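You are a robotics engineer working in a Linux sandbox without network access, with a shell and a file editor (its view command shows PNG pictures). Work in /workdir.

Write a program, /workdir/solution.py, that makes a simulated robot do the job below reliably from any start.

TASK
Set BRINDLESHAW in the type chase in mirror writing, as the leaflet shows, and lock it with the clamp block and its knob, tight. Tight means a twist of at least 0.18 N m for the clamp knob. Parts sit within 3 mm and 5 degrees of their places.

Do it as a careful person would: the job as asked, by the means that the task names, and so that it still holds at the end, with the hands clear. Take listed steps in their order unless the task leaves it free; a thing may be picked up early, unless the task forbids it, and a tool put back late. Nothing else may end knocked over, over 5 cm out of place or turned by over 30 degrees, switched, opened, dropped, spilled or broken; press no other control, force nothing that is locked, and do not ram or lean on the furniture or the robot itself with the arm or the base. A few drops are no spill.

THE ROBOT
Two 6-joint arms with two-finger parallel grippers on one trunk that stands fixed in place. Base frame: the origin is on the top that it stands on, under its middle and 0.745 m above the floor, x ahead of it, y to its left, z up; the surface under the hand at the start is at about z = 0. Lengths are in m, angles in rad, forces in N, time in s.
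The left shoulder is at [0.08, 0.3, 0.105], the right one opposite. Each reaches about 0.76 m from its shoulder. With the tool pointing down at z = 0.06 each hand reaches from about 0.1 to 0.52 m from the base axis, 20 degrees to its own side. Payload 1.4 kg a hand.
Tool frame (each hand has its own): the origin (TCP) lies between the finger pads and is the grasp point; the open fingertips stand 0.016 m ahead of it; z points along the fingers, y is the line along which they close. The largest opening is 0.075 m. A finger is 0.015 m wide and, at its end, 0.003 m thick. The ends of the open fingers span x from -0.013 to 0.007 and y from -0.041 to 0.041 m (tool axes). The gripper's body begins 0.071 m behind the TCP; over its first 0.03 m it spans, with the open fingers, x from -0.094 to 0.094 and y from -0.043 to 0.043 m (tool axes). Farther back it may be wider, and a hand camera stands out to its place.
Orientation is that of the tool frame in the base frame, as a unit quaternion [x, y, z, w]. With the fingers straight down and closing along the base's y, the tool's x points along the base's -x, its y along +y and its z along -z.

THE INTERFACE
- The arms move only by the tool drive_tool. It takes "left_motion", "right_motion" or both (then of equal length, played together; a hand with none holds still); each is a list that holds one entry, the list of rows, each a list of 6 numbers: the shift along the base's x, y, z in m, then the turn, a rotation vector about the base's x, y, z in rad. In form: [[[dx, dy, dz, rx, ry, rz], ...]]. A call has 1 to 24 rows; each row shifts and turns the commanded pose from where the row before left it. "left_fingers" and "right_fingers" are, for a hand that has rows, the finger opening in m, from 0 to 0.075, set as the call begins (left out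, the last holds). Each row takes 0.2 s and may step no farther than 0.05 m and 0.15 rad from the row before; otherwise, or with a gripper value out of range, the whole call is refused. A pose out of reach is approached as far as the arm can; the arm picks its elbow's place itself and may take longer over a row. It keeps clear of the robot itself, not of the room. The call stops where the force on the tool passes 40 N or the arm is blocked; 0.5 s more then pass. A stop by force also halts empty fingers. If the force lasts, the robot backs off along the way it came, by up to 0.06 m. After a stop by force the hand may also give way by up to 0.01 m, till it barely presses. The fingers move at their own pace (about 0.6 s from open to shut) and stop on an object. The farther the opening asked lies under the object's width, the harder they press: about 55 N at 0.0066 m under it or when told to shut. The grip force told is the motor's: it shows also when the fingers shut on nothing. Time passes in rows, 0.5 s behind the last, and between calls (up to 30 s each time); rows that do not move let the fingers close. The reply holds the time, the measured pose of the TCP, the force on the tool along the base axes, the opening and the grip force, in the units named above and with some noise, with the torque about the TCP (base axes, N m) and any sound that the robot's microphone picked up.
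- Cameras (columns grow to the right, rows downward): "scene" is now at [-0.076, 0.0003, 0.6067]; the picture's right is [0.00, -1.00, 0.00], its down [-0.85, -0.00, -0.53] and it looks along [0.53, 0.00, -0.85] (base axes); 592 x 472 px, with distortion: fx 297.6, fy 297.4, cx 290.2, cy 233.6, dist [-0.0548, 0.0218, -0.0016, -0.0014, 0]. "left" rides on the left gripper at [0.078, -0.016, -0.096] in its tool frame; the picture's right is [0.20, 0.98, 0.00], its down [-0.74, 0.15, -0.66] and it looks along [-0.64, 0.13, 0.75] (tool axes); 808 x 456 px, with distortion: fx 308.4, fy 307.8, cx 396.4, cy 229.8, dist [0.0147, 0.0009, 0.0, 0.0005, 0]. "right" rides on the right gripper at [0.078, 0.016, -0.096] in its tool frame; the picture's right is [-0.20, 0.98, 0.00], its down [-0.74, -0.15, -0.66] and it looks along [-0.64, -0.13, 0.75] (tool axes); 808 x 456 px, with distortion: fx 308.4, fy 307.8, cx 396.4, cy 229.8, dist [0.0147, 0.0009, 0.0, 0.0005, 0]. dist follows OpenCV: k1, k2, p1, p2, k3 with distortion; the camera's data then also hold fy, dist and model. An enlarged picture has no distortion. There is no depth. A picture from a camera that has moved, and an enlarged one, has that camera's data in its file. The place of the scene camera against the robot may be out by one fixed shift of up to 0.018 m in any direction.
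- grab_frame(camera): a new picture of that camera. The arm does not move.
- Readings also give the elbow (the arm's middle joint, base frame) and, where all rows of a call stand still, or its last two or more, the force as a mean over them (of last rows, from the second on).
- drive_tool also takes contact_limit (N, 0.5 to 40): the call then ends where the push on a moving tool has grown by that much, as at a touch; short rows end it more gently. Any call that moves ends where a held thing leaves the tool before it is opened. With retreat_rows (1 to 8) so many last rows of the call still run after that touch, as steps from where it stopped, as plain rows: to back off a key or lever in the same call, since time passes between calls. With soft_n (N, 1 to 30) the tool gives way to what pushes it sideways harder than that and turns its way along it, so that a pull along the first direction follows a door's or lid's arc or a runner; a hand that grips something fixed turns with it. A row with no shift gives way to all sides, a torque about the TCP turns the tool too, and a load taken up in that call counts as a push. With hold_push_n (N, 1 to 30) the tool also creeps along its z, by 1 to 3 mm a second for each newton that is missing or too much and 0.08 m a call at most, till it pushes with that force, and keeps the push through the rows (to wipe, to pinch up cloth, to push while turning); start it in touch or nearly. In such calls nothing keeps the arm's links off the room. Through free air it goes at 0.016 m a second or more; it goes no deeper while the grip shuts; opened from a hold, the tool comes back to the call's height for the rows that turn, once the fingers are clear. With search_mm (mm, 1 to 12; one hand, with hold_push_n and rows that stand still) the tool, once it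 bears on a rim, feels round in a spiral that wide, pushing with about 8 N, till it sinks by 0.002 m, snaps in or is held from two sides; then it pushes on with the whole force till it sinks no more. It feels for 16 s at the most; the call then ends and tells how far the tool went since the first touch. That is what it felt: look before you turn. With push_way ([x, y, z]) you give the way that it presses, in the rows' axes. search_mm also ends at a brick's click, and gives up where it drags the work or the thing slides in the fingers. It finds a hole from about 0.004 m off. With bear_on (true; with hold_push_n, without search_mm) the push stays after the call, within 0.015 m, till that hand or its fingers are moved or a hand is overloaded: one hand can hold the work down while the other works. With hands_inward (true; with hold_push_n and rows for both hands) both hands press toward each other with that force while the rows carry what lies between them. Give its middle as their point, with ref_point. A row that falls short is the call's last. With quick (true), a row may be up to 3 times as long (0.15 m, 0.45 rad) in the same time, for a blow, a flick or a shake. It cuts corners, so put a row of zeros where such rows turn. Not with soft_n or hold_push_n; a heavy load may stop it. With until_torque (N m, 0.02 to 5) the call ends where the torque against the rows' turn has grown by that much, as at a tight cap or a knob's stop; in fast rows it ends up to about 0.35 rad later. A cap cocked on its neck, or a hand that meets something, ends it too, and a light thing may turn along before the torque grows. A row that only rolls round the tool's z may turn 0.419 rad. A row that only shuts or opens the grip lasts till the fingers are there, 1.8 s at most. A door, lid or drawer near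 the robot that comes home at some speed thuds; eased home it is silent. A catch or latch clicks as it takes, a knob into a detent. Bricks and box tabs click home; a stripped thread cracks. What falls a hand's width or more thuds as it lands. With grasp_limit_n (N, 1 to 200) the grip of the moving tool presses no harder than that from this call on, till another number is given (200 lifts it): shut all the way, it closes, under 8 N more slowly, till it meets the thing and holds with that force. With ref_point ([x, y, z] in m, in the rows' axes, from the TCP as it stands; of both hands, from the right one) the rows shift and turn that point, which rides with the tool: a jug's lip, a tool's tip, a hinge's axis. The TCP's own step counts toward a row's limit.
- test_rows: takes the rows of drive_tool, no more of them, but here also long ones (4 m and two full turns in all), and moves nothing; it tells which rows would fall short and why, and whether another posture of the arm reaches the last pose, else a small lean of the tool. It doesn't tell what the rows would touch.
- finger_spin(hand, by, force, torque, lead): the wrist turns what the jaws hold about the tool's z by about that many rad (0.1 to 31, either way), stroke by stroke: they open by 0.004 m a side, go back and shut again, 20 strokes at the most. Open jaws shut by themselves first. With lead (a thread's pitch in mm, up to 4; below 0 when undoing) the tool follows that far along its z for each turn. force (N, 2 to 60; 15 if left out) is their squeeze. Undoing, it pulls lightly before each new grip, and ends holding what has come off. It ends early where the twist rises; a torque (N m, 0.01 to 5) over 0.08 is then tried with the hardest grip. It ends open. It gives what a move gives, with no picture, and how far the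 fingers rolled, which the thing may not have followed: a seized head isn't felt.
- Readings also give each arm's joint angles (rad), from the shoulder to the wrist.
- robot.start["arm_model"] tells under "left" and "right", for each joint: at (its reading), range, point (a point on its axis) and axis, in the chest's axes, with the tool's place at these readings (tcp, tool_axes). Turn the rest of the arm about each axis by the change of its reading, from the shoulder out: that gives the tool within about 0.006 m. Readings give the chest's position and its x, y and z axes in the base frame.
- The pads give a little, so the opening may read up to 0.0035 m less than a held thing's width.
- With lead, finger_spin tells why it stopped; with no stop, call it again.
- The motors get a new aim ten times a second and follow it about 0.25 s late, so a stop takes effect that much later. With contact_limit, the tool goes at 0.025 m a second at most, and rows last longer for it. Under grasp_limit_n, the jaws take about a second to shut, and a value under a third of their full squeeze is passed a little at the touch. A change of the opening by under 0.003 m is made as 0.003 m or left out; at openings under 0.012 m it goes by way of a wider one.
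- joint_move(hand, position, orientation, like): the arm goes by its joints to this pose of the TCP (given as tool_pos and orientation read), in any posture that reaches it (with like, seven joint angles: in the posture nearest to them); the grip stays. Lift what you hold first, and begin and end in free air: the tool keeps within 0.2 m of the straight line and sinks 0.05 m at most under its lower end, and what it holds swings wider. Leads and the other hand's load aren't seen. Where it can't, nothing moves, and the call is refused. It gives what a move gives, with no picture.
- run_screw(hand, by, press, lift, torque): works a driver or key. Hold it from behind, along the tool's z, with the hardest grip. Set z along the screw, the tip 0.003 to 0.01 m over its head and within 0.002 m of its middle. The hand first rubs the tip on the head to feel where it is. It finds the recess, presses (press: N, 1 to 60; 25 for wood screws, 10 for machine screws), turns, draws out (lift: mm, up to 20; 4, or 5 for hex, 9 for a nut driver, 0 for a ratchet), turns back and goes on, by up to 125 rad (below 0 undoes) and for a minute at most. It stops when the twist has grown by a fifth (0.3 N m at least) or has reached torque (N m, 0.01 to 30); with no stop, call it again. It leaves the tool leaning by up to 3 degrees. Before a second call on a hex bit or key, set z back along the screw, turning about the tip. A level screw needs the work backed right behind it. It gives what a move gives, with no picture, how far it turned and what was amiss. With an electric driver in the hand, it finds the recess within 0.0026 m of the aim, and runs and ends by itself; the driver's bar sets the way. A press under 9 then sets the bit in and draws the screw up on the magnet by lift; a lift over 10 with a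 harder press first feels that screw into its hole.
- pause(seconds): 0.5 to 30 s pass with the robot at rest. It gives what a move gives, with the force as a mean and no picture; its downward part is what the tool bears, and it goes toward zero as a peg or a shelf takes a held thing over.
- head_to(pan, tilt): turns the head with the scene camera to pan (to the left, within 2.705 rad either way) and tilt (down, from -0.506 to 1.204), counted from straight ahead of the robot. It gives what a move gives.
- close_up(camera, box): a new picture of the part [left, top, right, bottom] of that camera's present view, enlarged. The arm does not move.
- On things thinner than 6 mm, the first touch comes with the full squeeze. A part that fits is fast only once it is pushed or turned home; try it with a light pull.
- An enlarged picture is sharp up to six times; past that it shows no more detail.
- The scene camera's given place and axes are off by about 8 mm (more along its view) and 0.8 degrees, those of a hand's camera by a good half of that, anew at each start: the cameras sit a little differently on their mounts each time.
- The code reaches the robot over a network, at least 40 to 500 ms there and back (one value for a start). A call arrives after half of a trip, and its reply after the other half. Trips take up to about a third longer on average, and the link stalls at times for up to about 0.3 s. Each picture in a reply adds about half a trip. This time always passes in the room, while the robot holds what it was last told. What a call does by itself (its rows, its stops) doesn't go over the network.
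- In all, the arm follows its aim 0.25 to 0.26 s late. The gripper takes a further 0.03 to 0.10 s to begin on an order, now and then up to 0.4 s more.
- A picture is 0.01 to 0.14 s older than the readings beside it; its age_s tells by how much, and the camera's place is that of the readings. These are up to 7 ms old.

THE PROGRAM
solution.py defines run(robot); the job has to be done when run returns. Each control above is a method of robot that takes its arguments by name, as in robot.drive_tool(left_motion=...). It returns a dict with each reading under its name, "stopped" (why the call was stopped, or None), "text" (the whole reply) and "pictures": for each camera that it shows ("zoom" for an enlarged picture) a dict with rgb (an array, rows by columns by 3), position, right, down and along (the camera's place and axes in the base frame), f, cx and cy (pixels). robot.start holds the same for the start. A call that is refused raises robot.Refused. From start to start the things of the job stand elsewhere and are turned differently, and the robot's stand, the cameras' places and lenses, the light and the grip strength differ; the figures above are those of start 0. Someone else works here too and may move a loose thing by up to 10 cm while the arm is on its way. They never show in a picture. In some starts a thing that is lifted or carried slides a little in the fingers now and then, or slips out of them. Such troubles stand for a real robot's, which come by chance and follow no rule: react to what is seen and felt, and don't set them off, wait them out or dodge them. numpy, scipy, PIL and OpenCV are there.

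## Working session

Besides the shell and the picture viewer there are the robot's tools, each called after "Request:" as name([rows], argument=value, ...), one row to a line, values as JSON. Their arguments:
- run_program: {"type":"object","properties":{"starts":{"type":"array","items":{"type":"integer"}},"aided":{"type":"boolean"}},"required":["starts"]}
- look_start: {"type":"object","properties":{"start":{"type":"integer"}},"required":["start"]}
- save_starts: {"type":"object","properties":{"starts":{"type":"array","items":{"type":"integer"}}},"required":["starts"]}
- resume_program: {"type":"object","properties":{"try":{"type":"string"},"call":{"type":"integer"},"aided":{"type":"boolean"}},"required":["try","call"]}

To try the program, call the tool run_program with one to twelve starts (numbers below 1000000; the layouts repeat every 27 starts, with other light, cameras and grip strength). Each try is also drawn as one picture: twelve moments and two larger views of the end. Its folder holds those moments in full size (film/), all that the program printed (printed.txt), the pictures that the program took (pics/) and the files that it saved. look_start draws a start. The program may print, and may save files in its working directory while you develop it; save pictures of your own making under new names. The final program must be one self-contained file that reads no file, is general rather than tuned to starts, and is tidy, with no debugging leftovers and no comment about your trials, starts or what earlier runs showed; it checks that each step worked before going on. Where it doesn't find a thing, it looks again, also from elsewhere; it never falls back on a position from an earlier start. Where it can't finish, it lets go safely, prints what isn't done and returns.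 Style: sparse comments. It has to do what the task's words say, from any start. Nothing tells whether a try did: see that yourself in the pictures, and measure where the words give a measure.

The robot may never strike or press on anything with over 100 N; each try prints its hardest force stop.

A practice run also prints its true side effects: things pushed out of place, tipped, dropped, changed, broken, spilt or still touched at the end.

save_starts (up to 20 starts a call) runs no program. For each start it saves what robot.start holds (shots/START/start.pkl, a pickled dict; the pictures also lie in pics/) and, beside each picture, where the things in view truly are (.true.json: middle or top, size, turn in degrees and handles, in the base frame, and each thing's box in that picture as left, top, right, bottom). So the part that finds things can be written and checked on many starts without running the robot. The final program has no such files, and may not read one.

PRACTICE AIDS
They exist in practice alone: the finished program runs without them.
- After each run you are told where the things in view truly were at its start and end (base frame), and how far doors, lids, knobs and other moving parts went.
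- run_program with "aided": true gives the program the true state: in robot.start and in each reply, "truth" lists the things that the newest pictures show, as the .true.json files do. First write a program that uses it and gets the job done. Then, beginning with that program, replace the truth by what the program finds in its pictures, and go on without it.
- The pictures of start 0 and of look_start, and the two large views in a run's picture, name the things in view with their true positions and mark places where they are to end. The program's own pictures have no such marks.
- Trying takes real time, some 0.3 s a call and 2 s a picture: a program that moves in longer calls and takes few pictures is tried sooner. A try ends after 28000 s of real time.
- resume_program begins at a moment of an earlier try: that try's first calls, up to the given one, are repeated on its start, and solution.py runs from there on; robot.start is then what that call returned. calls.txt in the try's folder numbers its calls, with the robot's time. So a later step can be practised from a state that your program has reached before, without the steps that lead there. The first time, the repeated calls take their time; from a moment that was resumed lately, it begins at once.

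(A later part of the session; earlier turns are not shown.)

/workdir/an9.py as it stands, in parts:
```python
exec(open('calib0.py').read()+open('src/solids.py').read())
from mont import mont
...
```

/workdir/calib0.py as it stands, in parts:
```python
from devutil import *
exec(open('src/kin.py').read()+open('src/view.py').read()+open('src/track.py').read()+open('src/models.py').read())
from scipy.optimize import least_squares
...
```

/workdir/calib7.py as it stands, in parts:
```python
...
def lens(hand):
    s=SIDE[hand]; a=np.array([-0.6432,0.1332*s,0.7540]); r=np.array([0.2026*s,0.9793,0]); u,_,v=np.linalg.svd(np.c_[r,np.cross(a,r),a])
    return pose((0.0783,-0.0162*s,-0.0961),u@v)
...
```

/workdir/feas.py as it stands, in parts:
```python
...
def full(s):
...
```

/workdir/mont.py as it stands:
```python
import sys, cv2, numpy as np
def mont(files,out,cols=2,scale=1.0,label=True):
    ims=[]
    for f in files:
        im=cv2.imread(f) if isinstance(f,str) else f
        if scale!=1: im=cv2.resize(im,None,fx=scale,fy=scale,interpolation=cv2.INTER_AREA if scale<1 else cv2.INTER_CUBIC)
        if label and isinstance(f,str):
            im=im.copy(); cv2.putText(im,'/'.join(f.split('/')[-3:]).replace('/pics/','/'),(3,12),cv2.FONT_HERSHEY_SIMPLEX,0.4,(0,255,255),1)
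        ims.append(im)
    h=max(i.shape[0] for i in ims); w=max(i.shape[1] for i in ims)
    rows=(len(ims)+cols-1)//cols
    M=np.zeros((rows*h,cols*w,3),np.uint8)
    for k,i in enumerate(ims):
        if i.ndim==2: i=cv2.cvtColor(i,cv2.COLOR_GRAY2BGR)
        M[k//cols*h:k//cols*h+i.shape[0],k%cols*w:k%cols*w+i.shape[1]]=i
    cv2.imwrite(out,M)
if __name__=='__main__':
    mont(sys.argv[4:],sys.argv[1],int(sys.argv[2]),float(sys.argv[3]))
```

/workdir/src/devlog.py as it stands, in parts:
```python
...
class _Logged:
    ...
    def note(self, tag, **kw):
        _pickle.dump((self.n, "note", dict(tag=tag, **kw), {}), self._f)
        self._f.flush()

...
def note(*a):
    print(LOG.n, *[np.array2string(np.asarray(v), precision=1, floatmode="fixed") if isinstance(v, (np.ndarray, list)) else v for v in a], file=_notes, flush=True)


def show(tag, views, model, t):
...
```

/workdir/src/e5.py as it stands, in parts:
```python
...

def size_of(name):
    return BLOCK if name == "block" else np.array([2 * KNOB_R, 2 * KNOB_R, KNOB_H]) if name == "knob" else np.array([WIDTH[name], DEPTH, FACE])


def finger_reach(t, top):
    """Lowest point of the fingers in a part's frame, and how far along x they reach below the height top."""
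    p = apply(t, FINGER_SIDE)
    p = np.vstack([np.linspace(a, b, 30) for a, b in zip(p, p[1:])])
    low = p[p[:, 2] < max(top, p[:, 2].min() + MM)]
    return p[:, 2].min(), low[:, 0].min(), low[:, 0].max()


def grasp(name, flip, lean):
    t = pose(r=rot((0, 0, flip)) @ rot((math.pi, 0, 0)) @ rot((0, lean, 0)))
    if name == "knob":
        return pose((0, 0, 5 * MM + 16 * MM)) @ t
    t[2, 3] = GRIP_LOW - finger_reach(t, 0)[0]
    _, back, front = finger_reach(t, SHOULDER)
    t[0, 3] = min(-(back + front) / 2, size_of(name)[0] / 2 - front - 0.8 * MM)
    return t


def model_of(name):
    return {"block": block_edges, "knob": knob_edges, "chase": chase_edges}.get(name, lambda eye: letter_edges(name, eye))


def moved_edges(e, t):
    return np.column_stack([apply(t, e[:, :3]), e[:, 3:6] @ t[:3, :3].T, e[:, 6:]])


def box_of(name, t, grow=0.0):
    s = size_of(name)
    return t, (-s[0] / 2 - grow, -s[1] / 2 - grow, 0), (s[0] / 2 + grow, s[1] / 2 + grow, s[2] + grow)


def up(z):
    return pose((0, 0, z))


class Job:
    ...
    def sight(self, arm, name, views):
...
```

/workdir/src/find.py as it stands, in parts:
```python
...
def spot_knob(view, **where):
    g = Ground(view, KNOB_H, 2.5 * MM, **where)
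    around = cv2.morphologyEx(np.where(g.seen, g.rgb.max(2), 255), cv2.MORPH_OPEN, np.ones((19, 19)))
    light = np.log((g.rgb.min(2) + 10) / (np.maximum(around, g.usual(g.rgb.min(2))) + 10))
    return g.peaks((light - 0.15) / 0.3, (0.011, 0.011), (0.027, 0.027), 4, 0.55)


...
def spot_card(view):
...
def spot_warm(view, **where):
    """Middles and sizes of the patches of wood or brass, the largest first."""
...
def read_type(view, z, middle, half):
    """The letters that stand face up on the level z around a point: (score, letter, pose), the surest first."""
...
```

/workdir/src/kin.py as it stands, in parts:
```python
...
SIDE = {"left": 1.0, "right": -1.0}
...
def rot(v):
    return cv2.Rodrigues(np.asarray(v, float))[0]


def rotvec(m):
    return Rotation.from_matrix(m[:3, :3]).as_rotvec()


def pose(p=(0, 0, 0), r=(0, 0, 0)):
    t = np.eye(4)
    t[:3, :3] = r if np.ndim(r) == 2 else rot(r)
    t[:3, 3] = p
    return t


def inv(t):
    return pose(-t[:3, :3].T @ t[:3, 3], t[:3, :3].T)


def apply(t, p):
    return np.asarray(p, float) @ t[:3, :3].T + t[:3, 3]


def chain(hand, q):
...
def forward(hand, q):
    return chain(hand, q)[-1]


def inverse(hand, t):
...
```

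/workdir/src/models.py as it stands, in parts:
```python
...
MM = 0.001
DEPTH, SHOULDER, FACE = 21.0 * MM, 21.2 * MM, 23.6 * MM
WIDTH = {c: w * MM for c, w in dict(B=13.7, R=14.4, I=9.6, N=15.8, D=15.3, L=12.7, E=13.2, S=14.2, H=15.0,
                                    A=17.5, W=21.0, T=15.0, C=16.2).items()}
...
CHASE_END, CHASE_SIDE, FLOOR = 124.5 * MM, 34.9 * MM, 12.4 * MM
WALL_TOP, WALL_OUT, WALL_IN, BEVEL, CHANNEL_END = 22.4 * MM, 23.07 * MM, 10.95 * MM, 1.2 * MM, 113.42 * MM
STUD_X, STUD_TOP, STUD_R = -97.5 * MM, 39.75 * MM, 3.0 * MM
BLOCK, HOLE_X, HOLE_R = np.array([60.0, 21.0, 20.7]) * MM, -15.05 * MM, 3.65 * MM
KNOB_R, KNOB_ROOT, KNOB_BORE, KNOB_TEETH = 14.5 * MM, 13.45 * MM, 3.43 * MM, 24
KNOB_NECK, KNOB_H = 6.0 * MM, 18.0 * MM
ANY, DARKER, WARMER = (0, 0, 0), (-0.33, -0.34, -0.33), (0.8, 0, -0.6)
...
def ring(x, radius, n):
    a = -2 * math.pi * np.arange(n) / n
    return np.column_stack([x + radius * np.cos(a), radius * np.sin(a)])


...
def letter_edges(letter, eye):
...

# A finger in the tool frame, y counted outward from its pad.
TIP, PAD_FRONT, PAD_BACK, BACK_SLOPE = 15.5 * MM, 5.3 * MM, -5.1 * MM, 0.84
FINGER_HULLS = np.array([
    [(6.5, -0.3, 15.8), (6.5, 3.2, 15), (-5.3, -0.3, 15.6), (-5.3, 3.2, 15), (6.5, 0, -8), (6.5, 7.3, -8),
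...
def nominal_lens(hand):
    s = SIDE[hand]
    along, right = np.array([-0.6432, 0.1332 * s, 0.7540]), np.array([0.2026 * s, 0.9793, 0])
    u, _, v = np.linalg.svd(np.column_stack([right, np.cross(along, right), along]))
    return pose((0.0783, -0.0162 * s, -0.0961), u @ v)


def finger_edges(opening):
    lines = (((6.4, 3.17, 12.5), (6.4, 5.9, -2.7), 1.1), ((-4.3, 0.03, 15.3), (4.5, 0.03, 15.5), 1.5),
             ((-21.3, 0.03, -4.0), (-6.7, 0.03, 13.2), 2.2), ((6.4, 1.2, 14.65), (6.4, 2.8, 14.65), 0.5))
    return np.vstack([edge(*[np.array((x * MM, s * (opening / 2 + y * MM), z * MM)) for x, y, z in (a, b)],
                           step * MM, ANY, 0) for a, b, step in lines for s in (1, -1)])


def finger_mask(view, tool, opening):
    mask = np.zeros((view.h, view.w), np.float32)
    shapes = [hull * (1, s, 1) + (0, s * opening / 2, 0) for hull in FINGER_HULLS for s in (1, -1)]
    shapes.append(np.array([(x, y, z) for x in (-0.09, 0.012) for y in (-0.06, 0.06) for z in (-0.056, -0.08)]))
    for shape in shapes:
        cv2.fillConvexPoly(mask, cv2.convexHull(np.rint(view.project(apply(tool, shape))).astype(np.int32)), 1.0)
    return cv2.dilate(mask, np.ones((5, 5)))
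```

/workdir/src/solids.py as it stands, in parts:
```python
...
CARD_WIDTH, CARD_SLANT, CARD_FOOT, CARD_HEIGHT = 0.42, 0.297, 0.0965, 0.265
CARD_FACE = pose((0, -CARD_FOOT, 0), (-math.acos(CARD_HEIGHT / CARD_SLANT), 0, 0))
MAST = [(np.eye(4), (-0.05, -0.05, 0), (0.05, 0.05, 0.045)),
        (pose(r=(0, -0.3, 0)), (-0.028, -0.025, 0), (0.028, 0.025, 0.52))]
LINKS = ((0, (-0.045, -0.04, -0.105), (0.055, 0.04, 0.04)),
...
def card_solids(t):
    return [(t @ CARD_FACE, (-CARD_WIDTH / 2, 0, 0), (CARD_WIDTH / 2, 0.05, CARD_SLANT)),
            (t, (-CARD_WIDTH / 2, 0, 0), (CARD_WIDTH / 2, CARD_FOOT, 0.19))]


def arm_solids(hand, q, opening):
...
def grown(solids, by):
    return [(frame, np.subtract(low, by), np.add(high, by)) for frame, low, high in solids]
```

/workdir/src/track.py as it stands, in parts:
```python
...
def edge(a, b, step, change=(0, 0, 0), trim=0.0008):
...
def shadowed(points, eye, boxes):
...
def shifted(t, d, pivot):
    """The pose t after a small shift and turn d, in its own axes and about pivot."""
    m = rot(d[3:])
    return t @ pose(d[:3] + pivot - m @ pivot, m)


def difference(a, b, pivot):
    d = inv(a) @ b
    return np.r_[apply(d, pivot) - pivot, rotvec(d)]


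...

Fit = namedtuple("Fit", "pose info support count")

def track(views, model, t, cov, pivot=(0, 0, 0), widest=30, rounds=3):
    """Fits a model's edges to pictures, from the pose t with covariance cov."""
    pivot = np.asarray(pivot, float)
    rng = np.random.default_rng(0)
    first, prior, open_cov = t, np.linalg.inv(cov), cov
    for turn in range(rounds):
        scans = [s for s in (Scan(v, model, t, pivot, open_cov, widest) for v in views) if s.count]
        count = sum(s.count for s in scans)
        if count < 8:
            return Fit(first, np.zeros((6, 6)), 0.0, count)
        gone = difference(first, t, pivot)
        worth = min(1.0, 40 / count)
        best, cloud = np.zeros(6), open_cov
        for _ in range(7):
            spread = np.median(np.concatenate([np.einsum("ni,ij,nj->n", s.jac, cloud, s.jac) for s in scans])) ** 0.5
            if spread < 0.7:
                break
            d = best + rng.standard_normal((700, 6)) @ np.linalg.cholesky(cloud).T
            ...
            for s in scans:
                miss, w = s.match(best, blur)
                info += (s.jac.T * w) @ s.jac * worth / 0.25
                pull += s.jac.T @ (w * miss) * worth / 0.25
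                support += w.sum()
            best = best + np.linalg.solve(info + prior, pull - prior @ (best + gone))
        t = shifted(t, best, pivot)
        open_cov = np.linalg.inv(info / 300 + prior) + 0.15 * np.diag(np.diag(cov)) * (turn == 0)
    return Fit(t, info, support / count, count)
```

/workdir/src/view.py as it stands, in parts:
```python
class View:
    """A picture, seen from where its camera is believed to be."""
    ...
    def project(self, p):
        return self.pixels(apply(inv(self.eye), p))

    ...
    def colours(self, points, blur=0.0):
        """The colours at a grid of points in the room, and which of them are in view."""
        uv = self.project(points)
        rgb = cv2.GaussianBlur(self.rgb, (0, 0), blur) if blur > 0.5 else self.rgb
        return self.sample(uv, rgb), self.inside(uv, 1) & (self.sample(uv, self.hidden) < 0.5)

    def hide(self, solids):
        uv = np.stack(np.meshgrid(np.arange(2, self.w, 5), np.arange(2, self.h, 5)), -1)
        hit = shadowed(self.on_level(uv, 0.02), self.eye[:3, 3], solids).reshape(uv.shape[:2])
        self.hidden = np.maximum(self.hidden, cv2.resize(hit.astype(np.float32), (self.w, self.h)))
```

```bash
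cd /workdir && python3 - <<'E'
s=open('src/solids.py').read()
s=s.replace("(pose(r=(0, -0.3, 0)), (-0.028, -0.025, 0), (0.028, 0.025, 0.52))]","(pose(r=(0, -0.33, 0)), (-0.025, -0.022, 0), (0.04, 0.022, 0.5))]")
s+='''

def size_of(name):
    if name in WIDTH:
        return np.array([WIDTH[name], DEPTH, FACE])
    return {"block": BLOCK, "knob": np.array([2 * KNOB_R, 2 * KNOB_R, KNOB_H])}[name]


def solids_of(name, t):
    if name == "card":
        return card_solids(t)
    if name == "chase":
        return [(t, (-CHASE_END, -CHASE_SIDE, 0), (CHASE_END, CHASE_SIDE, FLOOR)),
                (t, (-CHASE_END, -WALL_OUT, 0), (CHASE_END, WALL_OUT, WALL_TOP)),
                (t, (STUD_X - STUD_R, -STUD_R, 0), (STUD_X + STUD_R, STUD_R, STUD_TOP))]
    x, y, z = size_of(name)
    return [(t, (-x / 2, -y / 2, 0), (x / 2, y / 2, z))]


@lru_cache(None)
def skin(low, high):
    sides = [np.linspace(a, b, int((b - a) / 0.035) + 2) for a, b in zip(low, high)]
    p = np.stack(np.meshgrid(*sides), -1).reshape(-1, 3)
    return p[((p == low) | (p == high)).any(1)]


def points_of(solids):
    return np.vstack([apply(frame, skin(tuple(low), tuple(high))) for frame, low, high in solids])


def distance(points, solids):
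    """The least distance from the points to the solids; below zero inside one."""
    least = 1.0
    for frame, low, high in solids:
        p = (points - frame[:3, 3]) @ frame[:3, :3]
        out = np.maximum(low - p, p - high)
        least = min(least, (np.linalg.norm(np.maximum(out, 0), axis=1) + np.minimum(out.max(1), 0)).min())
    return least
'''
open('src/solids.py','w').write(s)
s=open('src/track.py').read()
s=s.replace('''Fit = namedtuple("Fit", "pose info support count")''','''Fit = namedtuple("Fit", "pose info pull support count")''')
s=s.replace("return Fit(first, np.zeros((6, 6)), 0.0, count)","return Fit(first, np.zeros((6, 6)), np.zeros(6), 0.0, count)")
s=s.replace("return Fit(t, info, support / count, count)","return Fit(t, info, prior @ difference(first, t, pivot), support / count, count)")
open('src/track.py','w').write(s)
s=open('src/models.py').read()
s=s.replace('''

# A finger in the tool frame''','''

def card_edges(eye):
    corners = apply(CARD_FACE, np.array([(-0.5, 0, 0), (-0.5, 0, 1), (0.5, 0, 1), (0.5, 0, 0)]) * (CARD_WIDTH, 0, CARD_SLANT))
    return np.vstack([edge(a, b, 0.01, DARKER) for a, b in zip(corners, np.roll(corners, -1, 0))])


def edges_of(name, eye):
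    if name in WIDTH:
        return letter_edges(name, eye)
    return {"block": block_edges, "knob": knob_edges, "chase": chase_edges, "card": card_edges}[name](eye)


# A finger in the tool frame''')
open('src/models.py','w').write(s)
s=open('src/find.py').read()
s=s.replace("    globals()['DBG']=light\n","").replace("(0.027, 0.027), 4, 0.55)","(0.027, 0.027), 4, 0.65)")
open('src/find.py','w').write(s)
E
cat > src/world.py <<'E'


class Trouble(Exception):
    pass


def standing(shift, turn):
    return np.array([shift, shift, 0.3 * MM, 0.004, 0.004, turn])


def lift(z):
    return pose((0, 0, z))


def yaw_of(t):
    return math.atan2(t[1, 0], t[0, 0])


class World:
    """One Gaussian belief over the errors of the arms and the head and the poses of the things."""
    NOISE = np.diag([0.25 * MM] * 3 + [0.003] * 3) ** 2

    def __init__(self):
        self.value, self.slot, self.cov = {}, {}, np.zeros((0, 0))

    def __getitem__(self, name):
        return self.value[name]

    def __contains__(self, name):
        return name in self.value

    def things(self):
        return {name: t for name, t in self.value.items() if isinstance(name, str)}

    def put(self, name, value, spread):
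        if name not in self.slot:
            self.slot[name] = slice(len(self.cov), len(self.cov) + 6)
            self.cov = np.pad(self.cov, (0, 6))
        s = self.slot[name]
        self.cov[s], self.cov[:, s] = 0, 0
        self.cov[s, s] = np.diag(spread) ** 2
        self.value[name] = value

    def loosen(self, name, spread, keep=1.0):
        s = self.slot[name]
        self.cov[s] *= keep
        self.cov[:, s] *= keep
        self.cov[s, s] += np.diag(spread) ** 2

    def forget(self, name):
        self.value.pop(name, None)

    def seen_from(self, camera, t, name=None):
        """How the pose in which a camera sees a thing at t depends on the belief, and its covariance."""
        h = np.zeros((6, len(self.cov)))
        if name:
            h[:, self.slot[name]] = np.eye(6)
        for key, (speeds, spins) in camera.errors(t[:3, 3]).items():
            h[:, self.slot[key]] = -np.hstack([speeds @ t[:3, :3], spins @ t[:3, :3]]).T
        return h, h @ self.cov @ h.T + self.NOISE

    def surprise(self, camera, name, fit):
        _, s = self.seen_from(camera, self[name], name)
        d = difference(self[name], fit.pose, np.zeros(3))
        return d @ np.linalg.solve(np.eye(6) + fit.info @ s, fit.info @ d)

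    def observe(self, camera, name, fit):
        h, s = self.seen_from(camera, self[name], name)
        after = np.linalg.inv(np.linalg.inv(s) + fit.info)
        gain = self.cov @ h.T @ np.linalg.inv(s)
        step = gain @ after @ (fit.info @ difference(self[name], fit.pose, np.zeros(3)) + fit.pull)
        self.cov -= gain @ (s - after) @ gain.T
        for key, value in self.value.items():
            part = step[self.slot[key]]
            self.value[key] = value + part if value.ndim == 1 else shifted(value, part, np.zeros(3))


class Camera:
    def __init__(self, robot, world, name):
        self.robot, self.world, self.name = robot, world, name
        self.whole = View(robot.start["pictures"][name], self)

    def picture(self, at=None, size=0.0):
        """The whole picture, or a close-up that reaches at least size around a point of the room."""
        if at is None:
            return self.robot.grab_frame(camera=self.name)["pictures"][self.name]
        v = self.whole
        depth = max(apply(inv(self.eye), at)[2], 0.05)
        half = np.clip(size * v.f[0] / depth, v.h / 12, v.h / 2 - 1) * np.array([v.w / v.h, 1])
        middle = np.clip(v.project(at), half, (v.w, v.h) - half)
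        box = [int(side) for side in np.r_[middle - half, middle + half]]
        return self.robot.close_up(camera=self.name, box=box)["pictures"]["zoom"]


class Head(Camera):
    def __init__(self, robot, world):
        super().__init__(robot, world, "scene")
        self.told = None
        world.put(("head", "shift"), np.zeros(6), [0.008] * 3 + [0.002] * 3)
        world.put(("head", "mount"), np.zeros(6), [0.006, 0.006, 0.012, 0.014, 0.014, 0.014])

    @property
    def eye(self):
        shift, mount = self.world["head", "shift"], self.world["head", "mount"]
        return pose(shift[:3], shift[3:]) @ self.told @ pose(mount[:3], mount[3:])

    def errors(self, point):
        def free(t):
            axes = t[:3, :3].T
            return np.vstack([axes, np.cross(axes, point - t[:3, 3])]), np.vstack([0 * axes, axes])
        return {("head", "shift"): free(np.eye(4)), ("head", "mount"): free(self.eye)}

    def turn(self, pan):
        self.robot.head_to(pan=pan, tilt=1.05)
        self.robot.pause(seconds=0.5)

    def view(self, at=None, size=0.0):
        pic = self.picture(at, size)
        u, _, v = np.linalg.svd(np.column_stack([pic["right"], pic["down"], pic["along"]]))
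        self.told = pose(pic["position"], u @ v)
        return View(pic, self)


class Arm(Camera):
    """Moves one arm through joint space, allowing for the offsets and the friction of its joints."""
    OFFSET = np.radians([[-0.5, 0.5, 0.5, 2.0, 1.0, 0.0], [1.2, 1.0, 1.2, 2.0, 2.0, 3.0]])
    PLAY = np.array([0.003, 0.002, 0.0025, 0.004, 0.004, 0.004])
    BAND = np.array([0.0046, 0.0092, 0.009, 0.007, 0.0068, 0.0077])

    def __init__(self, robot, world, hand):
        super().__init__(robot, world, hand)
        world.put((hand, "offset"), *self.OFFSET.copy())
        world.put((hand, "play"), np.zeros(6), self.PLAY)
        self.q = np.delete(robot.start[hand + "_joint angles"], 2)
        self.read(robot.start)
        self.aim = self.q.copy()
        self.band, self.sag = self.BAND.copy(), np.zeros(6)
        self.lens, self.calibrated = nominal_lens(hand), False
        self.holds, self.in_hand = None, None

    def read(self, reply):
        h = self.name
        q = inverse(h, pose(reply[h + "_tool_pos"], Rotation.from_quat(reply[h + "_orientation"]).as_matrix()))
        told = np.delete(reply[h + "_joint angles"], 2)
        if q is None or np.abs(q - told).max() > 0.02:
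            q = told
        moved = np.linalg.norm(q - self.q)
        keep = 0.85 * math.exp(-moved)
        self.world.value[h, "play"] *= keep
        self.world.loosen((h, "play"), self.PLAY * math.sqrt(1 - keep ** 2), keep)
        self.world.loosen((h, "offset"), self.PLAY * 0.15 * math.sqrt(moved))
        self.q, self.opening, self.squeeze = q, reply[h + "_gripper_width"], reply[h + "_grip_force"]
        self.force = np.array(reply[h + "_force"])

    @property
    def error(self):
        return self.world[self.name, "offset"] + self.world[self.name, "play"]

    @property
    def tool(self):
        return forward(self.name, self.q + self.error)

    @property
    def eye(self):
        return self.tool @ self.lens

    def errors(self, point):
        s, frames = SIDE[self.name], chain(self.name, self.q + self.error)[:6]
        local = ((0, 0, -s), (0, 1, 0), (0, 1, 0), (0, 1, 0), (-s, 0, 0), (0, 0, -s))
        axes = np.array([f[:3, :3] @ axis for f, axis in zip(frames, local)])
        moves = np.cross(axes, point - np.array([f[:3, 3] for f in frames])), axes
        return {(self.name, "offset"): moves, (self.name, "play"): moves}

    def solids(self, q=None, opening=None):
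        q = self.q if q is None else q
        return arm_solids(self.name, q + self.error, round(self.opening if opening is None else opening, 3))

    def joints(self, t):
        q = inverse(self.name, t)
        if q is None:
            raise Trouble(f"out of the {self.name} arm's reach")
        return q - self.error

    def drive(self, aims, fingers=None, **options):
        """Plays joint aims as rows, splitting those that are too long. Tells why it stopped, if it did."""
        rows, ends, last, before = [], [], self.aim, forward(self.name, self.aim)
        for aim in aims:
            goal = forward(self.name, aim)
            n = int(max(np.linalg.norm(goal[:3, 3] - before[:3, 3]) / 0.035,
                        np.linalg.norm(rotvec(goal[:3, :3] @ before[:3, :3].T)) / 0.13)) + 1
            for q in np.linspace(last, aim, n + 1)[1:]:
                t = forward(self.name, q)
                rows.append(np.r_[t[:3, 3] - before[:3, 3], rotvec(t[:3, :3] @ before[:3, :3].T)].tolist())
                ends.append(q)
                before = t
            last = aim
        if fingers is not None:
            options[self.name + "_fingers"] = float(fingers)
        for k in range(0, len(rows), 24):
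            reply = self.robot.drive_tool(**{self.name + "_motion": [rows[k:k + 24]]}, **options)
            self.read(reply)
            self.aim = ends[k:k + 24][-1]
            if reply["stopped"]:
                note("STOPPED", reply["stopped"])
                self.aim = self.q.copy()
                return reply["stopped"]
        return None

    def move(self, aims, **options):
        stop = self.drive(aims, **options)
        if stop:
            raise Trouble(stop)

    def lead(self, way):
        return self.sag + np.sign(way) * self.band

    def straight(self, t, pace=0.005):
        """Joint aims for a straight way from where the tool is to t, each leading its joint by the friction."""
        here = self.tool
        turn = rotvec(t[:3, :3] @ here[:3, :3].T)
        n = int(max(np.linalg.norm(t[:3, 3] - here[:3, 3]) / pace, np.linalg.norm(turn) / (8 * pace))) + 1
        qs = [self.joints(pose(here[:3, 3] + s * (t[:3, 3] - here[:3, 3]), rot(s * turn) @ here[:3, :3]))
              for s in np.arange(1, n + 1) / n]
        way = (qs[-1] - self.q) * (np.abs(qs[-1] - self.q) > 0.003)
        return [q + self.lead(way) for q in qs + qs[-1:]]

    def line(self, t, pace=0.005, **options):
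        self.move(self.straight(t, pace), **options)

    def settle(self, t, tolerance=0.6 * MM, tries=4):
        """Brings the tool down to rest at t, each joint always arriving from the same side."""
        goal = self.joints(t)
        way = goal - self.joints(lift(0.012) @ t)
        way[[0, 4, 5]] = 0.02, 0.03, 0.03
        way = np.sign(way) * np.maximum(np.abs(way), 0.02)
        for _ in range(tries):
            goal = self.joints(t)
            back = goal - way + self.lead(-way)
            self.move([back, back] + [goal - s * way + self.lead(way) for s in (0.75, 0.5, 0.25, 0, 0)])
            late = np.clip(goal - self.q, -0.008, 0.008)
            self.sag += 0.3 * late
            self.band = np.clip(self.band + 0.1 * np.sign(way) * late, 0.5 * self.BAND, 1.6 * self.BAND)
            miss = (self.tool - t)[:3, 3]
            note("settle", miss * 1e3, late * 1e3)
            if np.linalg.norm(miss[:2]) < tolerance:
                break

    def grip(self, opening, rows=4, **options):
        return self.drive([self.aim] * rows, fingers=opening, **options)

    def view(self, at=None, size=0.0):
        view = View(self.picture(at, size), self)
        view.hidden = finger_mask(view, self.tool, self.opening)
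        return view

    def calibrate(self):
        """Finds where the camera sits on the hand from the fingertips in its picture."""
        view = View(self.picture(apply(self.tool, (0, 0, 0.008)), 0.033), self)
        cov = np.diag([0.005] * 3 + [0.012] * 3) ** 2
        fit = track([view], lambda eye: finger_edges(self.opening), self.tool, cov, self.lens[:3, 3], 70)
        note("lens", fit.support, difference(self.tool, fit.pose, np.zeros(3)) * U)
        if fit.support > 0.7:
            self.lens, self.calibrated = inv(fit.pose) @ self.eye, True
E
cat > src/sight.py <<'E'


HALF_TURN = pose(r=(0, 0, math.pi))
TRAY_FLOOR = 4 * MM
SYMMETRIC = "IHSN"
SPOTTERS = {"chase": (spot_chase, 0.13), "block": (spot_block, 0.06), "knob": (spot_knob, 0.045)}
# Places that are lighter on a part than on the same part turned by half a turn.
LIGHT_MARKS = {"block": np.column_stack([ring(-HOLE_X, 1.5 * MM, 6), np.full(6, BLOCK[2])]),
               "chase": np.vstack([np.linspace((STUD_X, 0, 0.026), (STUD_X, 0, 0.038), 12),
                                   np.linspace((-0.03, -0.029, FLOOR), (0.03, -0.029, FLOOR), 12)])}


class Sight:
    """Finds and follows the things in the pictures of all three cameras."""

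    def __init__(self, robot):
        self.robot, self.world = robot, World()
        self.head = Head(robot, self.world)
        self.arms = [Arm(robot, self.world, hand) for hand in SIDE]
        self.row, self.facing, self.clutter = {}, {}, np.zeros((0, 2))

    def look(self, camera, at=None, size=0.0):
        view = camera.view(at, size)
        solids = MAST + [s for arm in self.arms for s in arm.solids()[:5 if arm is camera else None]]
        view.hide(grown(solids, 0.012) + (card_solids(self.world["card"]) if "card" in self.world else []))
        return view

    def in_the_way(self, camera, name):
        """The solids that may cover a thing."""
        w = self.world
        solids = [s for part, t in self.row.items() if part != name for s in solids_of(part, w["chase"] @ t)]
        if camera in self.arms and camera.holds not in (None, name):
            solids += solids_of(camera.holds, camera.tool @ camera.in_hand)
        if name != "chase" and "chase" in w:
            solids += solids_of("chase", w["chase"])[1:2] if name not in ("card",) else []
        return grown(solids, 0.4 * MM)

    def fit(self, views, name, t, cov, covers=(), pivot=(0, 0, 0)):
        covers = [(inv(t) @ frame, low, high) for frame, low, high in covers]

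        def model(eye):
            e = edges_of(name, eye)
            return e[~shadowed(e[:, :3], eye, covers)]
        fit = track(views, model, t, cov, pivot, 60)
        show(name, views, model, fit.pose)
        return fit

    def take_in(self, camera, name, fit):
        w = self.world
        if name == "knob" and name in w:
            w.value[name] = w[name] @ pose(r=(0, 0, yaw_of(inv(w[name]) @ fit.pose)))
            w.loosen(name, [0, 0, 0, 0, 0, 0.1])
        if name not in w or w.surprise(camera, name, fit) > 40:
            note("NEW" if name not in w else f"MOVED {w.surprise(camera, name, fit):.0f}", name)
            level = TRAY_FLOOR * (name in WIDTH and self.on_wood)
            w.put(name, pose((*fit.pose[:2, 3], level), (0, 0, yaw_of(fit.pose))), standing(0.05, 0.3))
        w.observe(camera, name, fit)
        self.facing[name] = yaw_of(w[name])
        check(camera, name, w)

    def follow(self, camera, name, views):
        """Refines a thing's pose, if the views show it about where it is believed to be."""
        w = self.world
        _, cov = w.seen_from(camera, w[name], name)
        fit = self.fit(views, name, w[name], cov, self.in_the_way(camera, name))
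        note("follow", name, round(fit.support, 2), fit.count, difference(w[name], fit.pose, np.zeros(3)) * U)
        if fit.support < 0.55 or fit.count < 30:
            return False
        w.observe(camera, name, fit)
        check(camera, name, w)
        return True

    def confirm(self, camera, name, t, views):
        """Takes in a thing that was spotted at t, if its edges are there."""
        _, cov = self.world.seen_from(camera, t)
        along, across, turn = {"chase": (0.012, 0.005, 0.05), "card": (0.015, 0.015, 0.04), "block": (0.005, 0.004, 0.1),
                               "knob": (0.004, 0.004, 0.08)}.get(name, (0.001, 0.001, 0.06))
        ray = apply(inv(t), camera.eye[:3, 3])
        ray = np.r_[ray / ray[2], 0, 0, 0]
        cov = np.diag([along ** 2, across ** 2, 1e-7, cov[3, 3], cov[4, 4], turn ** 2]) + cov[2, 2] * np.outer(ray, ray)
        covers = self.in_the_way(camera, name) if name != "chase" else []
        fit = self.fit(views, name, t, cov, covers)
        mark = None
        if name in LIGHT_MARKS and fit.support > 0.4:
            mark = self.way_round(views, name, fit.pose)
            if mark < 0:
                fit = self.fit(views, name, fit.pose @ HALF_TURN, cov / 4, covers)
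        note("confirm", camera.name, name, round(fit.support, 2), fit.count, mark, difference(t, fit.pose, np.zeros(3)) * U)
        if fit.support < 0.58 or fit.count < 30 or mark == 0:
            return False
        self.on_wood = self.wood_around(views[0], fit.pose)
        self.take_in(camera, name, fit)
        return True

    def way_round(self, views, name, t):
        """1 if a part lies as t has it, -1 if the other way round, 0 if that does not show."""
        if name == "chase" and self.row:
            return 1 if math.cos(yaw_of(t) - self.facing[name]) > 0 else -1
        points = np.array([apply(t, LIGHT_MARKS[name]), apply(t @ HALF_TURN, LIGHT_MARKS[name])])
        for view in views:
            rgb, seen = view.colours(points)
            if seen.all(0).sum() >= 6:
                light = np.log(rgb[:, seen.all(0), 0] + 20)
                contrast = (light[0] - light[1]).mean()
                note("contrast", round(float(contrast), 2))
                if abs(contrast) > 0.15:
                    return int(np.sign(contrast))
        return 0

    @staticmethod
    def wood_around(view, t):
        rgb, seen = view.colours(apply(t, np.column_stack([ring(0, 0.022, 24), np.zeros(24)]))[None])
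        return ((rgb[..., 0] > 1.45 * rgb[..., 2]) & seen).sum() > 0.5 * seen.sum()

    def read_letters(self, camera, view, middle, half, wanted):
        found = [f for f in read_type(view, TRAY_FLOOR, middle, half) if f[0] > 0.42]
        turns = [np.exp(1j * yaw_of(t)) for score, letter, t in found if score > 0.6 and letter not in SYMMETRIC + "C"]
        done = set()
        for _, letter, t in found:
            if letter in done or letter not in wanted:
                continue
            if letter in SYMMETRIC:
                if letter not in self.facing and not turns:
                    continue
                if math.cos(yaw_of(t) - self.facing.get(letter, np.angle(sum(turns)))) < 0:
                    t = t @ HALF_TURN
            if self.confirm(camera, letter, t, [view]):
                done.add(letter)
        return done

    def scan(self, camera, wanted):
        """Looks for things all over a camera's view and tells which of them it saw."""
        view, seen = self.look(camera), set()
        if "card" in wanted and camera is self.head:
            view.hidden = self.head_only(view)
            if any(self.confirm(camera, "card", t, [view]) for _, t in spot_card(view)):
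                seen.add("card")
            if "card" in self.world:
                view.hide(card_solids(self.world["card"]))
        for name, (spot, size) in SPOTTERS.items():
            if name in wanted and any(self.confirm(camera, name, t, [self.look(camera, t[:3, 3], size), view])
                                      for _, t in spot(view)[:2]):
                seen.add(name)
        if wanted & set(WIDTH):
            for middle, half in spot_warm(view)[:3]:
                seen |= self.read_letters(camera, self.look(camera, middle, half + 0.015), middle, half, wanted - seen)
        return seen

    def head_only(self, view):
        view.hidden = 0 * view.hidden
        view.hide(grown(MAST + [s for arm in self.arms for s in arm.solids()], 0.012))
        return view.hidden
E
cat >> src/devlog.py <<'E'


def _short(n):
    n = n.split()
    return n[1].upper() if n[0] == "letter" else n[0] if n[-1] == "tray" else {"leaflet": "card"}.get(n[-1], n[-1])


def true_pose(name):
    for n, t in LOG.truth.items():
        if _short(n) == name:
            return pose((*t["centre"][:2], t["foot_top_z"][0]), (0, 0, math.radians(t["yaw"])))


def check(camera, name, w):
    t = true_pose(name)
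    if t is not None:
        d = difference(t, w[name], np.zeros(3)) * U
        note("   truth", name, d[[0, 1, 2, 5]], "WRONG" if np.abs(d[:2]).max() > 45 or (abs(d[5]) > 10 and name != "knob") else "")
E
cat > src/e8.py <<'E'


def perch(hand, heading, radius=0.19, z=0.17):
    a = SIDE[hand] * heading
    return pose((0.06 + radius * math.cos(a), 0.3 * SIDE[hand] + radius * math.sin(a), z), rot((0, 0, a)) @ rot((0, math.pi, 0)))


def run(robot):
    s = Sight(robot)
    w = s.world
    every = set(WIDTH) | {"card", "chase", "block", "knob"}
    for arm in s.arms:
        arm.calibrate()
    def missing():
        return every - set(w.things())
    for pan in (0, 0.8, -0.8):
        s.head.turn(pan)
        s.scan(s.head, missing() | {"card"})
    print("first", sorted(missing()))
    for arm in s.arms:
        arm.move([inverse(arm.name, perch(arm.name, -arm.q[0]))])
        for heading in (-0.8, 0, 0.8):
            q = inverse(arm.name, perch(arm.name, heading))
            arm.move([q, q])
            s.scan(arm, every)
    print("perch", sorted(missing()))
    for pan in (-0.8, 0, 0.8):
        s.head.turn(pan)
        s.scan(s.head, missing() | {"card"})
    print("last", sorted(missing()))
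    for n, t in w.things().items():
        check(None, n, w)
    for arm in s.arms:
        note(np.degrees(w[arm.name, "offset"]), np.degrees(np.sqrt(np.diag(w.cov)[w.slot[arm.name, "offset"]])))
E
cat > build.sh <<'E'
#!/bin/sh
cd /workdir/src && cat kin.py view.py track.py models.py solids.py find.py world.py sight.py "$@" devlog.py > ../solution.py && cd .. && python3 -c "import ast;ast.parse(open('solution.py').read())"
E
chmod +x build.sh; ./build.sh e8.py
```

```text
(no output)
```

Request:
run_program(starts=[29,33,18], aided=true)

```text
start 29: the program ran to its end; ended at 61 s after 55 calls; force stops 0; side effects: none; picture: runs/011_start29/film.png
truly, at the start (base frame, m): type chase middle [0.326, -0.223, 0.02], turned 61.0 degrees; letter b type middle [0.146, -0.568, 0.016], turned -51.0 degrees; letter r type middle [0.356, -0.018, 0.016], turned -86.0 degrees; letter i type middle [0.297, 0.054, 0.016], turned -86.0 degrees; letter n type middle [0.115, -0.529, 0.016], turned -51.0 degrees; letter d type middle [0.157, -0.495, 0.016], turned -51.0 degrees; letter l type middle [0.188, -0.534, 0.016], turned -51.0 degrees; letter e type middle [0.346, 0.132, 0.016], turned -86.0 degrees; letter s type middle [0.126, -0.456, 0.016], turned -51.0 degrees; letter h type middle [0.352, 0.032, 0.016], turned -86.0 degrees; letter a type middle [0.294, 0.104, 0.016], turned -86.0 degrees; letter w type middle [0.3, 0.004, 0.016], turned -86.0 degrees; clamp block middle [0.139, -0.247, 0.011], turned 60.0 degrees; clamp knob middle [0.326, -0.439, 0.009], turned 116.0 degrees; leaflet middle [0.569, -0.267, 0.133], turned -98.0 degrees; letter t type middle [0.349, 0.082, 0.016], turned -86.0 degrees
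truly, at the end (base frame, m): type chase middle [0.326, -0.223, 0.02], turned 61.0 degrees; letter b type middle [0.146, -0.568, 0.016], turned -51.0 degrees; letter r type middle [0.356, -0.018, 0.016], turned -86.0 degrees; letter i type middle [0.297, 0.054, 0.016], turned -86.0 degrees; letter n type middle [0.115, -0.529, 0.016], turned -51.0 degrees; letter d type middle [0.157, -0.495, 0.016], turned -51.0 degrees; letter l type middle [0.188, -0.534, 0.016], turned -51.0 degrees; letter e type middle [0.346, 0.132, 0.016], turned -86.0 degrees; letter s type middle [0.126, -0.456, 0.016], turned -51.0 degrees; letter h type middle [0.352, 0.032, 0.016], turned -86.0 degrees; letter a type middle [0.294, 0.104, 0.016], turned -86.0 degrees; letter w type middle [0.3, 0.004, 0.016], turned -86.0 degrees; clamp block middle [0.139, -0.247, 0.011], turned 60.0 degrees; clamp knob middle [0.326, -0.439, 0.009], turned 116.0 degrees; right type tray middle [0.152, -0.532, 0.006], turned -51.0 degrees; letter c type middle [0.22, -0.574, 0.016], turned -51.0 degrees
first ['S', 'knob']
perch []
last []
real seconds 75 cpu 20 calls 55

start 33: the program ran to its end; ended at 60 s after 69 calls; force stops 0; side effects: none; picture: runs/011_start33/film.png
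truly, at the start (base frame, m): type chase middle [0.209, -0.102, 0.02], turned -144.0 degrees; letter b type middle [0.301, -0.458, 0.016], turned -85.0 degrees; letter r type middle [0.292, 0.098, 0.016], turned -101.0 degrees; letter i type middle [0.254, 0.182, 0.016], turned -101.0 degrees; letter n type middle [0.297, -0.408, 0.016], turned -85.0 degrees; letter d type middle [0.351, -0.403, 0.016], turned -85.0 degrees; letter l type middle [0.355, -0.453, 0.016], turned -85.0 degrees; letter e type middle [0.322, 0.245, 0.016], turned -101.0 degrees; letter s type middle [0.346, -0.354, 0.016], turned -85.0 degrees; letter h type middle [0.302, 0.147, 0.016], turned -101.0 degrees; letter a type middle [0.264, 0.231, 0.016], turned -101.0 degrees; letter w type middle [0.244, 0.133, 0.016], turned -101.0 degrees; clamp block middle [0.165, 0.065, 0.011], turned 100.0 degrees; clamp knob middle [0.113, -0.427, 0.009], turned -96.0 degrees; letter t type middle [0.312, 0.196, 0.016], turned -101.0 degrees; right type tray middle [0.326, -0.431, 0.006], turned -85.0 degrees
truly, at the end (base frame, m): type chase middle [0.209, -0.102, 0.02], turned -144.0 degrees; letter b type middle [0.301, -0.458, 0.016], turned -85.0 degrees; letter r type middle [0.292, 0.098, 0.016], turned -101.0 degrees; letter i type middle [0.254, 0.182, 0.016], turned -101.0 degrees; letter n type middle [0.297, -0.408, 0.016], turned -85.0 degrees; letter d type middle [0.351, -0.403, 0.016], turned -85.0 degrees; letter e type middle [0.322, 0.245, 0.016], turned -101.0 degrees; letter s type middle [0.346, -0.354, 0.016], turned -85.0 degrees; letter h type middle [0.302, 0.147, 0.016], turned -101.0 degrees; letter a type middle [0.264, 0.231, 0.016], turned -101.0 degrees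; letter w type middle [0.244, 0.133, 0.016], turned -101.0 degrees; clamp block middle [0.165, 0.065, 0.011], turned 100.0 degrees; clamp knob middle [0.113, -0.427, 0.009], turned -96.0 degrees; right type tray middle [0.326, -0.431, 0.006], turned -85.0 degrees; letter c type middle [0.359, -0.503, 0.016], turned -85.0 degrees; letter t type middle [0.312, 0.196, 0.016], turned -101.0 degrees
first ['B', 'C', 'D', 'L', 'N', 'S', 'knob']
perch ['L']
last []
real seconds 90 cpu 23 calls 69

start 18: the program ran to its end; ended at 66 s after 55 calls; force stops 0; side effects: none; picture: runs/011_start18/film.png
truly, at the start (base frame, m): type chase middle [0.245, -0.218, 0.02], turned 124.0 degrees; letter b type middle [0.202, 0.132, 0.016], turned 79.0 degrees; letter r type middle [0.06, -0.459, 0.016], turned 94.0 degrees; letter i type middle [0.119, -0.53, 0.016], turned 94.0 degrees; letter n type middle [0.192, 0.083, 0.016], turned 79.0 degrees; letter d type middle [0.139, 0.094, 0.016], turned 79.0 degrees; letter l type middle [0.149, 0.143, 0.016], turned 79.0 degrees; letter e type middle [0.07, -0.608, 0.016], turned 94.0 degrees; letter s type middle [0.129, 0.045, 0.016], turned 79.0 degrees; letter h type middle [0.064, -0.508, 0.016], turned 94.0 degrees; letter a type middle [0.122, -0.58, 0.016], turned 94.0 degrees; letter w type middle [0.116, -0.48, 0.016], turned 94.0 degrees; clamp knob middle [0.06, -0.094, 0.009], turned -91.0 degrees; letter c type middle [0.159, 0.192, 0.016], turned 79.0 degrees; right type tray middle [0.17, 0.113, 0.006], turned 79.0 degrees; left type tray middle [0.092, -0.532, 0.006], turned 94.0 degrees
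truly, at the end (base frame, m): type chase middle [0.245, -0.218, 0.02], turned 124.0 degrees; letter b type middle [0.202, 0.132, 0.016], turned 79.0 degrees; letter r type middle [0.06, -0.459, 0.016], turned 94.0 degrees; letter i type middle [0.119, -0.53, 0.016], turned 94.0 degrees; letter n type middle [0.192, 0.083, 0.016], turned 79.0 degrees; letter d type middle [0.139, 0.094, 0.016], turned 79.0 degrees; letter l type middle [0.149, 0.143, 0.016], turned 79.0 degrees; letter e type middle [0.07, -0.608, 0.016], turned 94.0 degrees; letter s type middle [0.129, 0.045, 0.016], turned 79.0 degrees; letter h type middle [0.064, -0.508, 0.016], turned 94.0 degrees; letter a type middle [0.122, -0.58, 0.016], turned 94.0 degrees; letter w type middle [0.116, -0.48, 0.016], turned 94.0 degrees; clamp block middle [0.216, -0.404, 0.011], turned 151.0 degrees; clamp knob middle [0.06, -0.094, 0.009], turned -91.0 degrees; left type tray middle [0.092, -0.532, 0.006], turned 94.0 degrees; letter t type middle [0.067, -0.558, 0.016], turned 94.0 degrees
first ['T', 'block']
perch []
last []
real seconds 76 cpu 21 calls 55
```

```bash
cd /workdir && grep -c WRONG runs/011*/notes.txt; grep -h "MOVED\|WRONG" runs/011*/notes.txt; grep -v "truth\|NEW" runs/011_start29/notes.txt | cut -c1-110 | head -90; tail -19 runs/011_start29/notes.txt
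```

```text
runs/011_start18/notes.txt:0
runs/011_start29/notes.txt:1
runs/011_start33/notes.txt:0
36 MOVED 191328 L
36    truth L [-380.8  514.0   -0.0  144.4] WRONG
41 MOVED 56 C
41 MOVED 514668 L
18 MOVED 249 card
63 MOVED 55 card
69 MOVED 96 card
1 lens 0.8925779093841741 [ 0.9 -1.2 -0.6  0.2  0.6 -0.1]
2 lens 0.8759482090970996 [-1.1  2.7 -0.9 -0.1  0.3  0.0]
5 confirm scene card 0.99 74 None [  2.6 -23.1  20.1  -0.1  -0.1  -0.4]
6 contrast 0.79
6 confirm scene chase 0.79 1098 1 [  1.0 -11.2  -5.7   0.8  -0.1   0.7]
7 contrast 0.75
7 confirm scene block 0.72 172 1 [-2.9 -2.0 -2.9 -0.1  0.3 -7.4]
8 confirm scene knob 0.44 164 None [ 2.2 -0.9  0.9  0.1  0.0  3.4]
9 confirm scene E 0.76 117 None [-1.1  3.6 -4.2  0.1 -0.2  3.7]
9 confirm scene A 0.29 119 None [-0.2  0.6 -0.5 -0.2 -0.1  2.0]
9 confirm scene R 0.76 121 None [-3.8  0.1 -0.7 -0.0 -0.0 -4.4]
9 confirm scene W 0.33 145 None [ 2.1 -0.3 -0.4 -0.1  0.1 -1.1]
9 confirm scene H 0.4 112 None [-0.4  0.4 -0.4 -0.1  0.0  2.3]
9 confirm scene I 0.27 85 None [ 0.8  0.1 -0.1  0.0  0.1  0.3]
9 confirm scene T 0.37 99 None [ 0.4  0.7 -0.3 -0.0 -0.0  4.8]
10 confirm scene N 0.79 111 None [ 4.8 -2.4 -4.9 -0.0 -0.1 -0.3]
10 confirm scene B 0.34 109 None [ 3.8 -1.4 -0.3  0.0 -0.0  1.5]
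10 confirm scene C 0.44 37 None [ -0.5   1.3   1.0   0.0  -0.0 -10.7]
10 confirm scene L 0.19 94 None [ 3.4 -0.2  1.1  0.0  0.1 -0.9]
14 confirm scene knob 0.39 164 None [ 5.4 -5.2  0.7  0.0 -0.0  0.6]
15 confirm scene H 0.82 123 None [ 0.2  1.2 -1.3  0.0 -0.1  2.9]
15 confirm scene T 0.88 99 None [ 1.8  0.8 -0.9  0.0 -0.0  3.6]
15 confirm scene W 0.84 144 None [ 3.2  0.8 -0.9 -0.1 -0.1 -4.4]
15 confirm scene I 0.77 96 None [ 3.6  1.1 -0.3 -0.0 -0.0  3.2]
15 confirm scene A 0.76 108 None [ 3.0  1.5  0.0 -0.1  0.1  2.4]
18 confirm scene card 0.98 79 None [ 2.0 -0.4 -0.6 -0.0  0.1  1.1]
20 confirm scene C 0.71 113 None [ 1.9 -0.1 -1.1  0.1 -0.0  0.1]
20 confirm scene D 0.75 66 None [ 1.5  0.1 -0.4 -0.0 -0.0  0.0]
20 confirm scene L 0.67 95 None [ 1.8 -0.7 -0.7  0.0 -0.1 -0.2]
20 confirm scene B 0.72 111 None [ 3.1 -1.2 -0.8 -0.0 -0.0 -1.0]
24 contrast 1.02
24 confirm left block 0.73 265 1 [-10.3  -1.0   1.7  -0.4   0.7 -12.0]
25 confirm left A 0.84 116 None [ 3.1  2.6 -4.8 -0.0 -0.1 -4.1]
25 confirm left T 0.75 109 None [-2.6  4.3  0.2  0.0 -0.0  2.2]
25 confirm left E 0.77 117 None [-3.8  3.8  0.8 -0.0  0.0 -4.1]
25 confirm left W 0.75 129 None [-1.9  3.9 -0.8 -0.0 -0.1 -2.7]
25 confirm left R 0.76 108 None [-2.1  4.9 -0.5  0.0 -0.1 -3.0]
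25 confirm left H 0.74 121 None [-4.1  2.7 -0.3  0.0 -0.1 -4.0]
25 confirm left I 0.79 94 None [-4.1  2.0 -0.7 -0.1 -0.1  2.9]
29 confirm left A 0.79 116 None [ 2.6  1.2 -2.9 -0.4  0.2 -1.5]
29 confirm left H 0.24 111 None [ 1.2  3.7 -1.0  0.0  0.0  9.8]
29 confirm left T 0.19 108 None [-0.1  2.1  0.4 -0.1  0.0 -2.5]
29 confirm left E 0.37 115 None [ 4.6  0.5  0.4  0.1  0.0 -2.1]
29 confirm left I 0.24 92 None [ 1.3  4.3 -1.2  0.0  0.0  9.8]
35 contrast 0.15
35 confirm right chase 0.83 902 1 [  6.4 -12.9  -7.4   2.3   4.6  -4.7]
36 confirm right R 0.81 111 None [-0.9  1.0 -0.6 -0.1  0.4 -1.7]
36 confirm right E 0.82 75 None [ 6.4  1.2 -2.1 -0.1  0.3 -2.3]
36 confirm right L 0.66 90 None [-5.9  0.0 -0.8  0.1 -0.2 -3.9]
36 MOVED 191328 L
36 confirm right H 0.75 110 None [ 6.6  1.6 -1.2  0.0  0.2 -1.9]
36 confirm right W 0.25 129 None [ 0.1  1.0  0.0 -0.1  0.0 -4.0]
39 contrast 1.14
39 confirm right chase 0.79 1084 1 [ 5.4 -7.8 -3.4  0.1  0.6 -2.6]
40 confirm right knob 0.87 162 None [ 1.7 -3.6 -3.2  0.4  0.1 -3.3]
41 confirm right C 0.86 112 None [-1.4  0.5  1.7 -0.1 -0.0  2.1]
41 MOVED 56 C
41 confirm right L 0.77 95 None [-0.0  1.3 -0.7 -0.2 -0.1  2.6]
41 MOVED 514668 L
42 confirm right R 0.8 112 None [-2.4  2.1 -2.3 -0.0  0.1 -2.2]
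45 confirm right knob 0.85 164 None [ 1.0 -4.4 -2.9  0.1  0.6 -3.0]
46 confirm right S 0.85 118 None [ 0.1 -0.4  0.6 -0.1  0.0  2.3]
46 confirm right D 0.81 120 None [ 0.4  0.9  0.7  0.0 -0.1 -4.7]
46 confirm right C 0.81 115 None [-4.3  0.3  0.2  0.1 -0.1  2.1]
46 confirm right L 0.79 104 None [-2.9  1.2  0.1  0.0 -0.1  2.2]
46 confirm right N 0.8 123 None [-2.4  2.7  0.1 -0.1 -0.1  1.8]
46 confirm right B 0.84 120 None [-1.6  3.3 -0.1 -0.1 -0.0 -4.9]
46 confirm right I 0.2 98 None [ 0.7  0.5 -0.0 -0.0 -0.1  3.3]
49 confirm scene card 0.72 144 None [ 0.4 -2.4  2.5 -0.3  0.2  1.9]
52 confirm scene card 0.67 144 None [ 0.8 -2.4  2.7 -0.4 -0.1  0.6]
55 [-0.1  2.6 -2.9  4.1  1.4 -0.6] [0.3 0.4 0.4 0.3 0.2 0.5]
55 [ 1.5  0.8 -1.2 -1.1  1.1 -1.2] [0.3 0.2 0.2 0.2 0.2 0.3]
55    truth card [-10.4   6.7   1.7   2.5] 
55    truth chase [ 6.4 -5.3 -0.1  1.6] 
55    truth block [ 2.8 -8.0  0.1  2.0] 
55    truth E [-4.0 -0.2 -0.2  1.1] 
55    truth R [-4.3  3.0 -0.1  1.6] 
55    truth N [11.9  8.5  0.0  0.4] 
55    truth H [-3.8  2.6 -0.1  1.0] 
55    truth T [-3.8  1.2 -0.3  0.8] 
55    truth W [-1.8  2.3  0.0  1.1] 
55    truth I [-1.8  0.9 -0.0  0.8] 
55    truth A [-2.3 -0.5 -0.2  1.0] 
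55    truth C [11.8 11.3  0.1  1.0] 
55    truth D [10.8  9.9 -0.1  0.9] 
55    truth L [12.5 10.2 -0.2  1.3] 
55    truth B [12.2 10.2  0.0  0.6] 
55    truth knob [ -5.9 -14.4  -0.9 -74.3] 
55    truth S [ 9.9  8.9 -0.0  0.8] 
55 [-0.1  2.6 -2.9  4.1  1.4 -0.6] [0.3 0.4 0.4 0.3 0.2 0.5]
55 [ 1.5  0.8 -1.2 -1.1  1.1 -1.2] [0.3 0.2 0.2 0.2 0.2 0.3]
```

```bash
cd /workdir && ls runs/011_start29/ | grep -E "0036|0049|0008|0014"; python3 mont.py v/a.png 2 1 runs/011_start29/fit_0036_L_0.jpg runs/011_start29/fit_0049_card_0.jpg runs/011_start29/fit_0014_knob_0.jpg runs/011_start29/fit_0035_chase_1.jpg
```

```text
fit_0008_knob_0.jpg
fit_0008_knob_1.jpg
fit_0014_knob_0.jpg
fit_0014_knob_1.jpg
fit_0036_E_0.jpg
fit_0036_H_0.jpg
fit_0036_L_0.jpg
fit_0036_R_0.jpg
fit_0036_W_0.jpg
fit_0049_card_0.jpg
```

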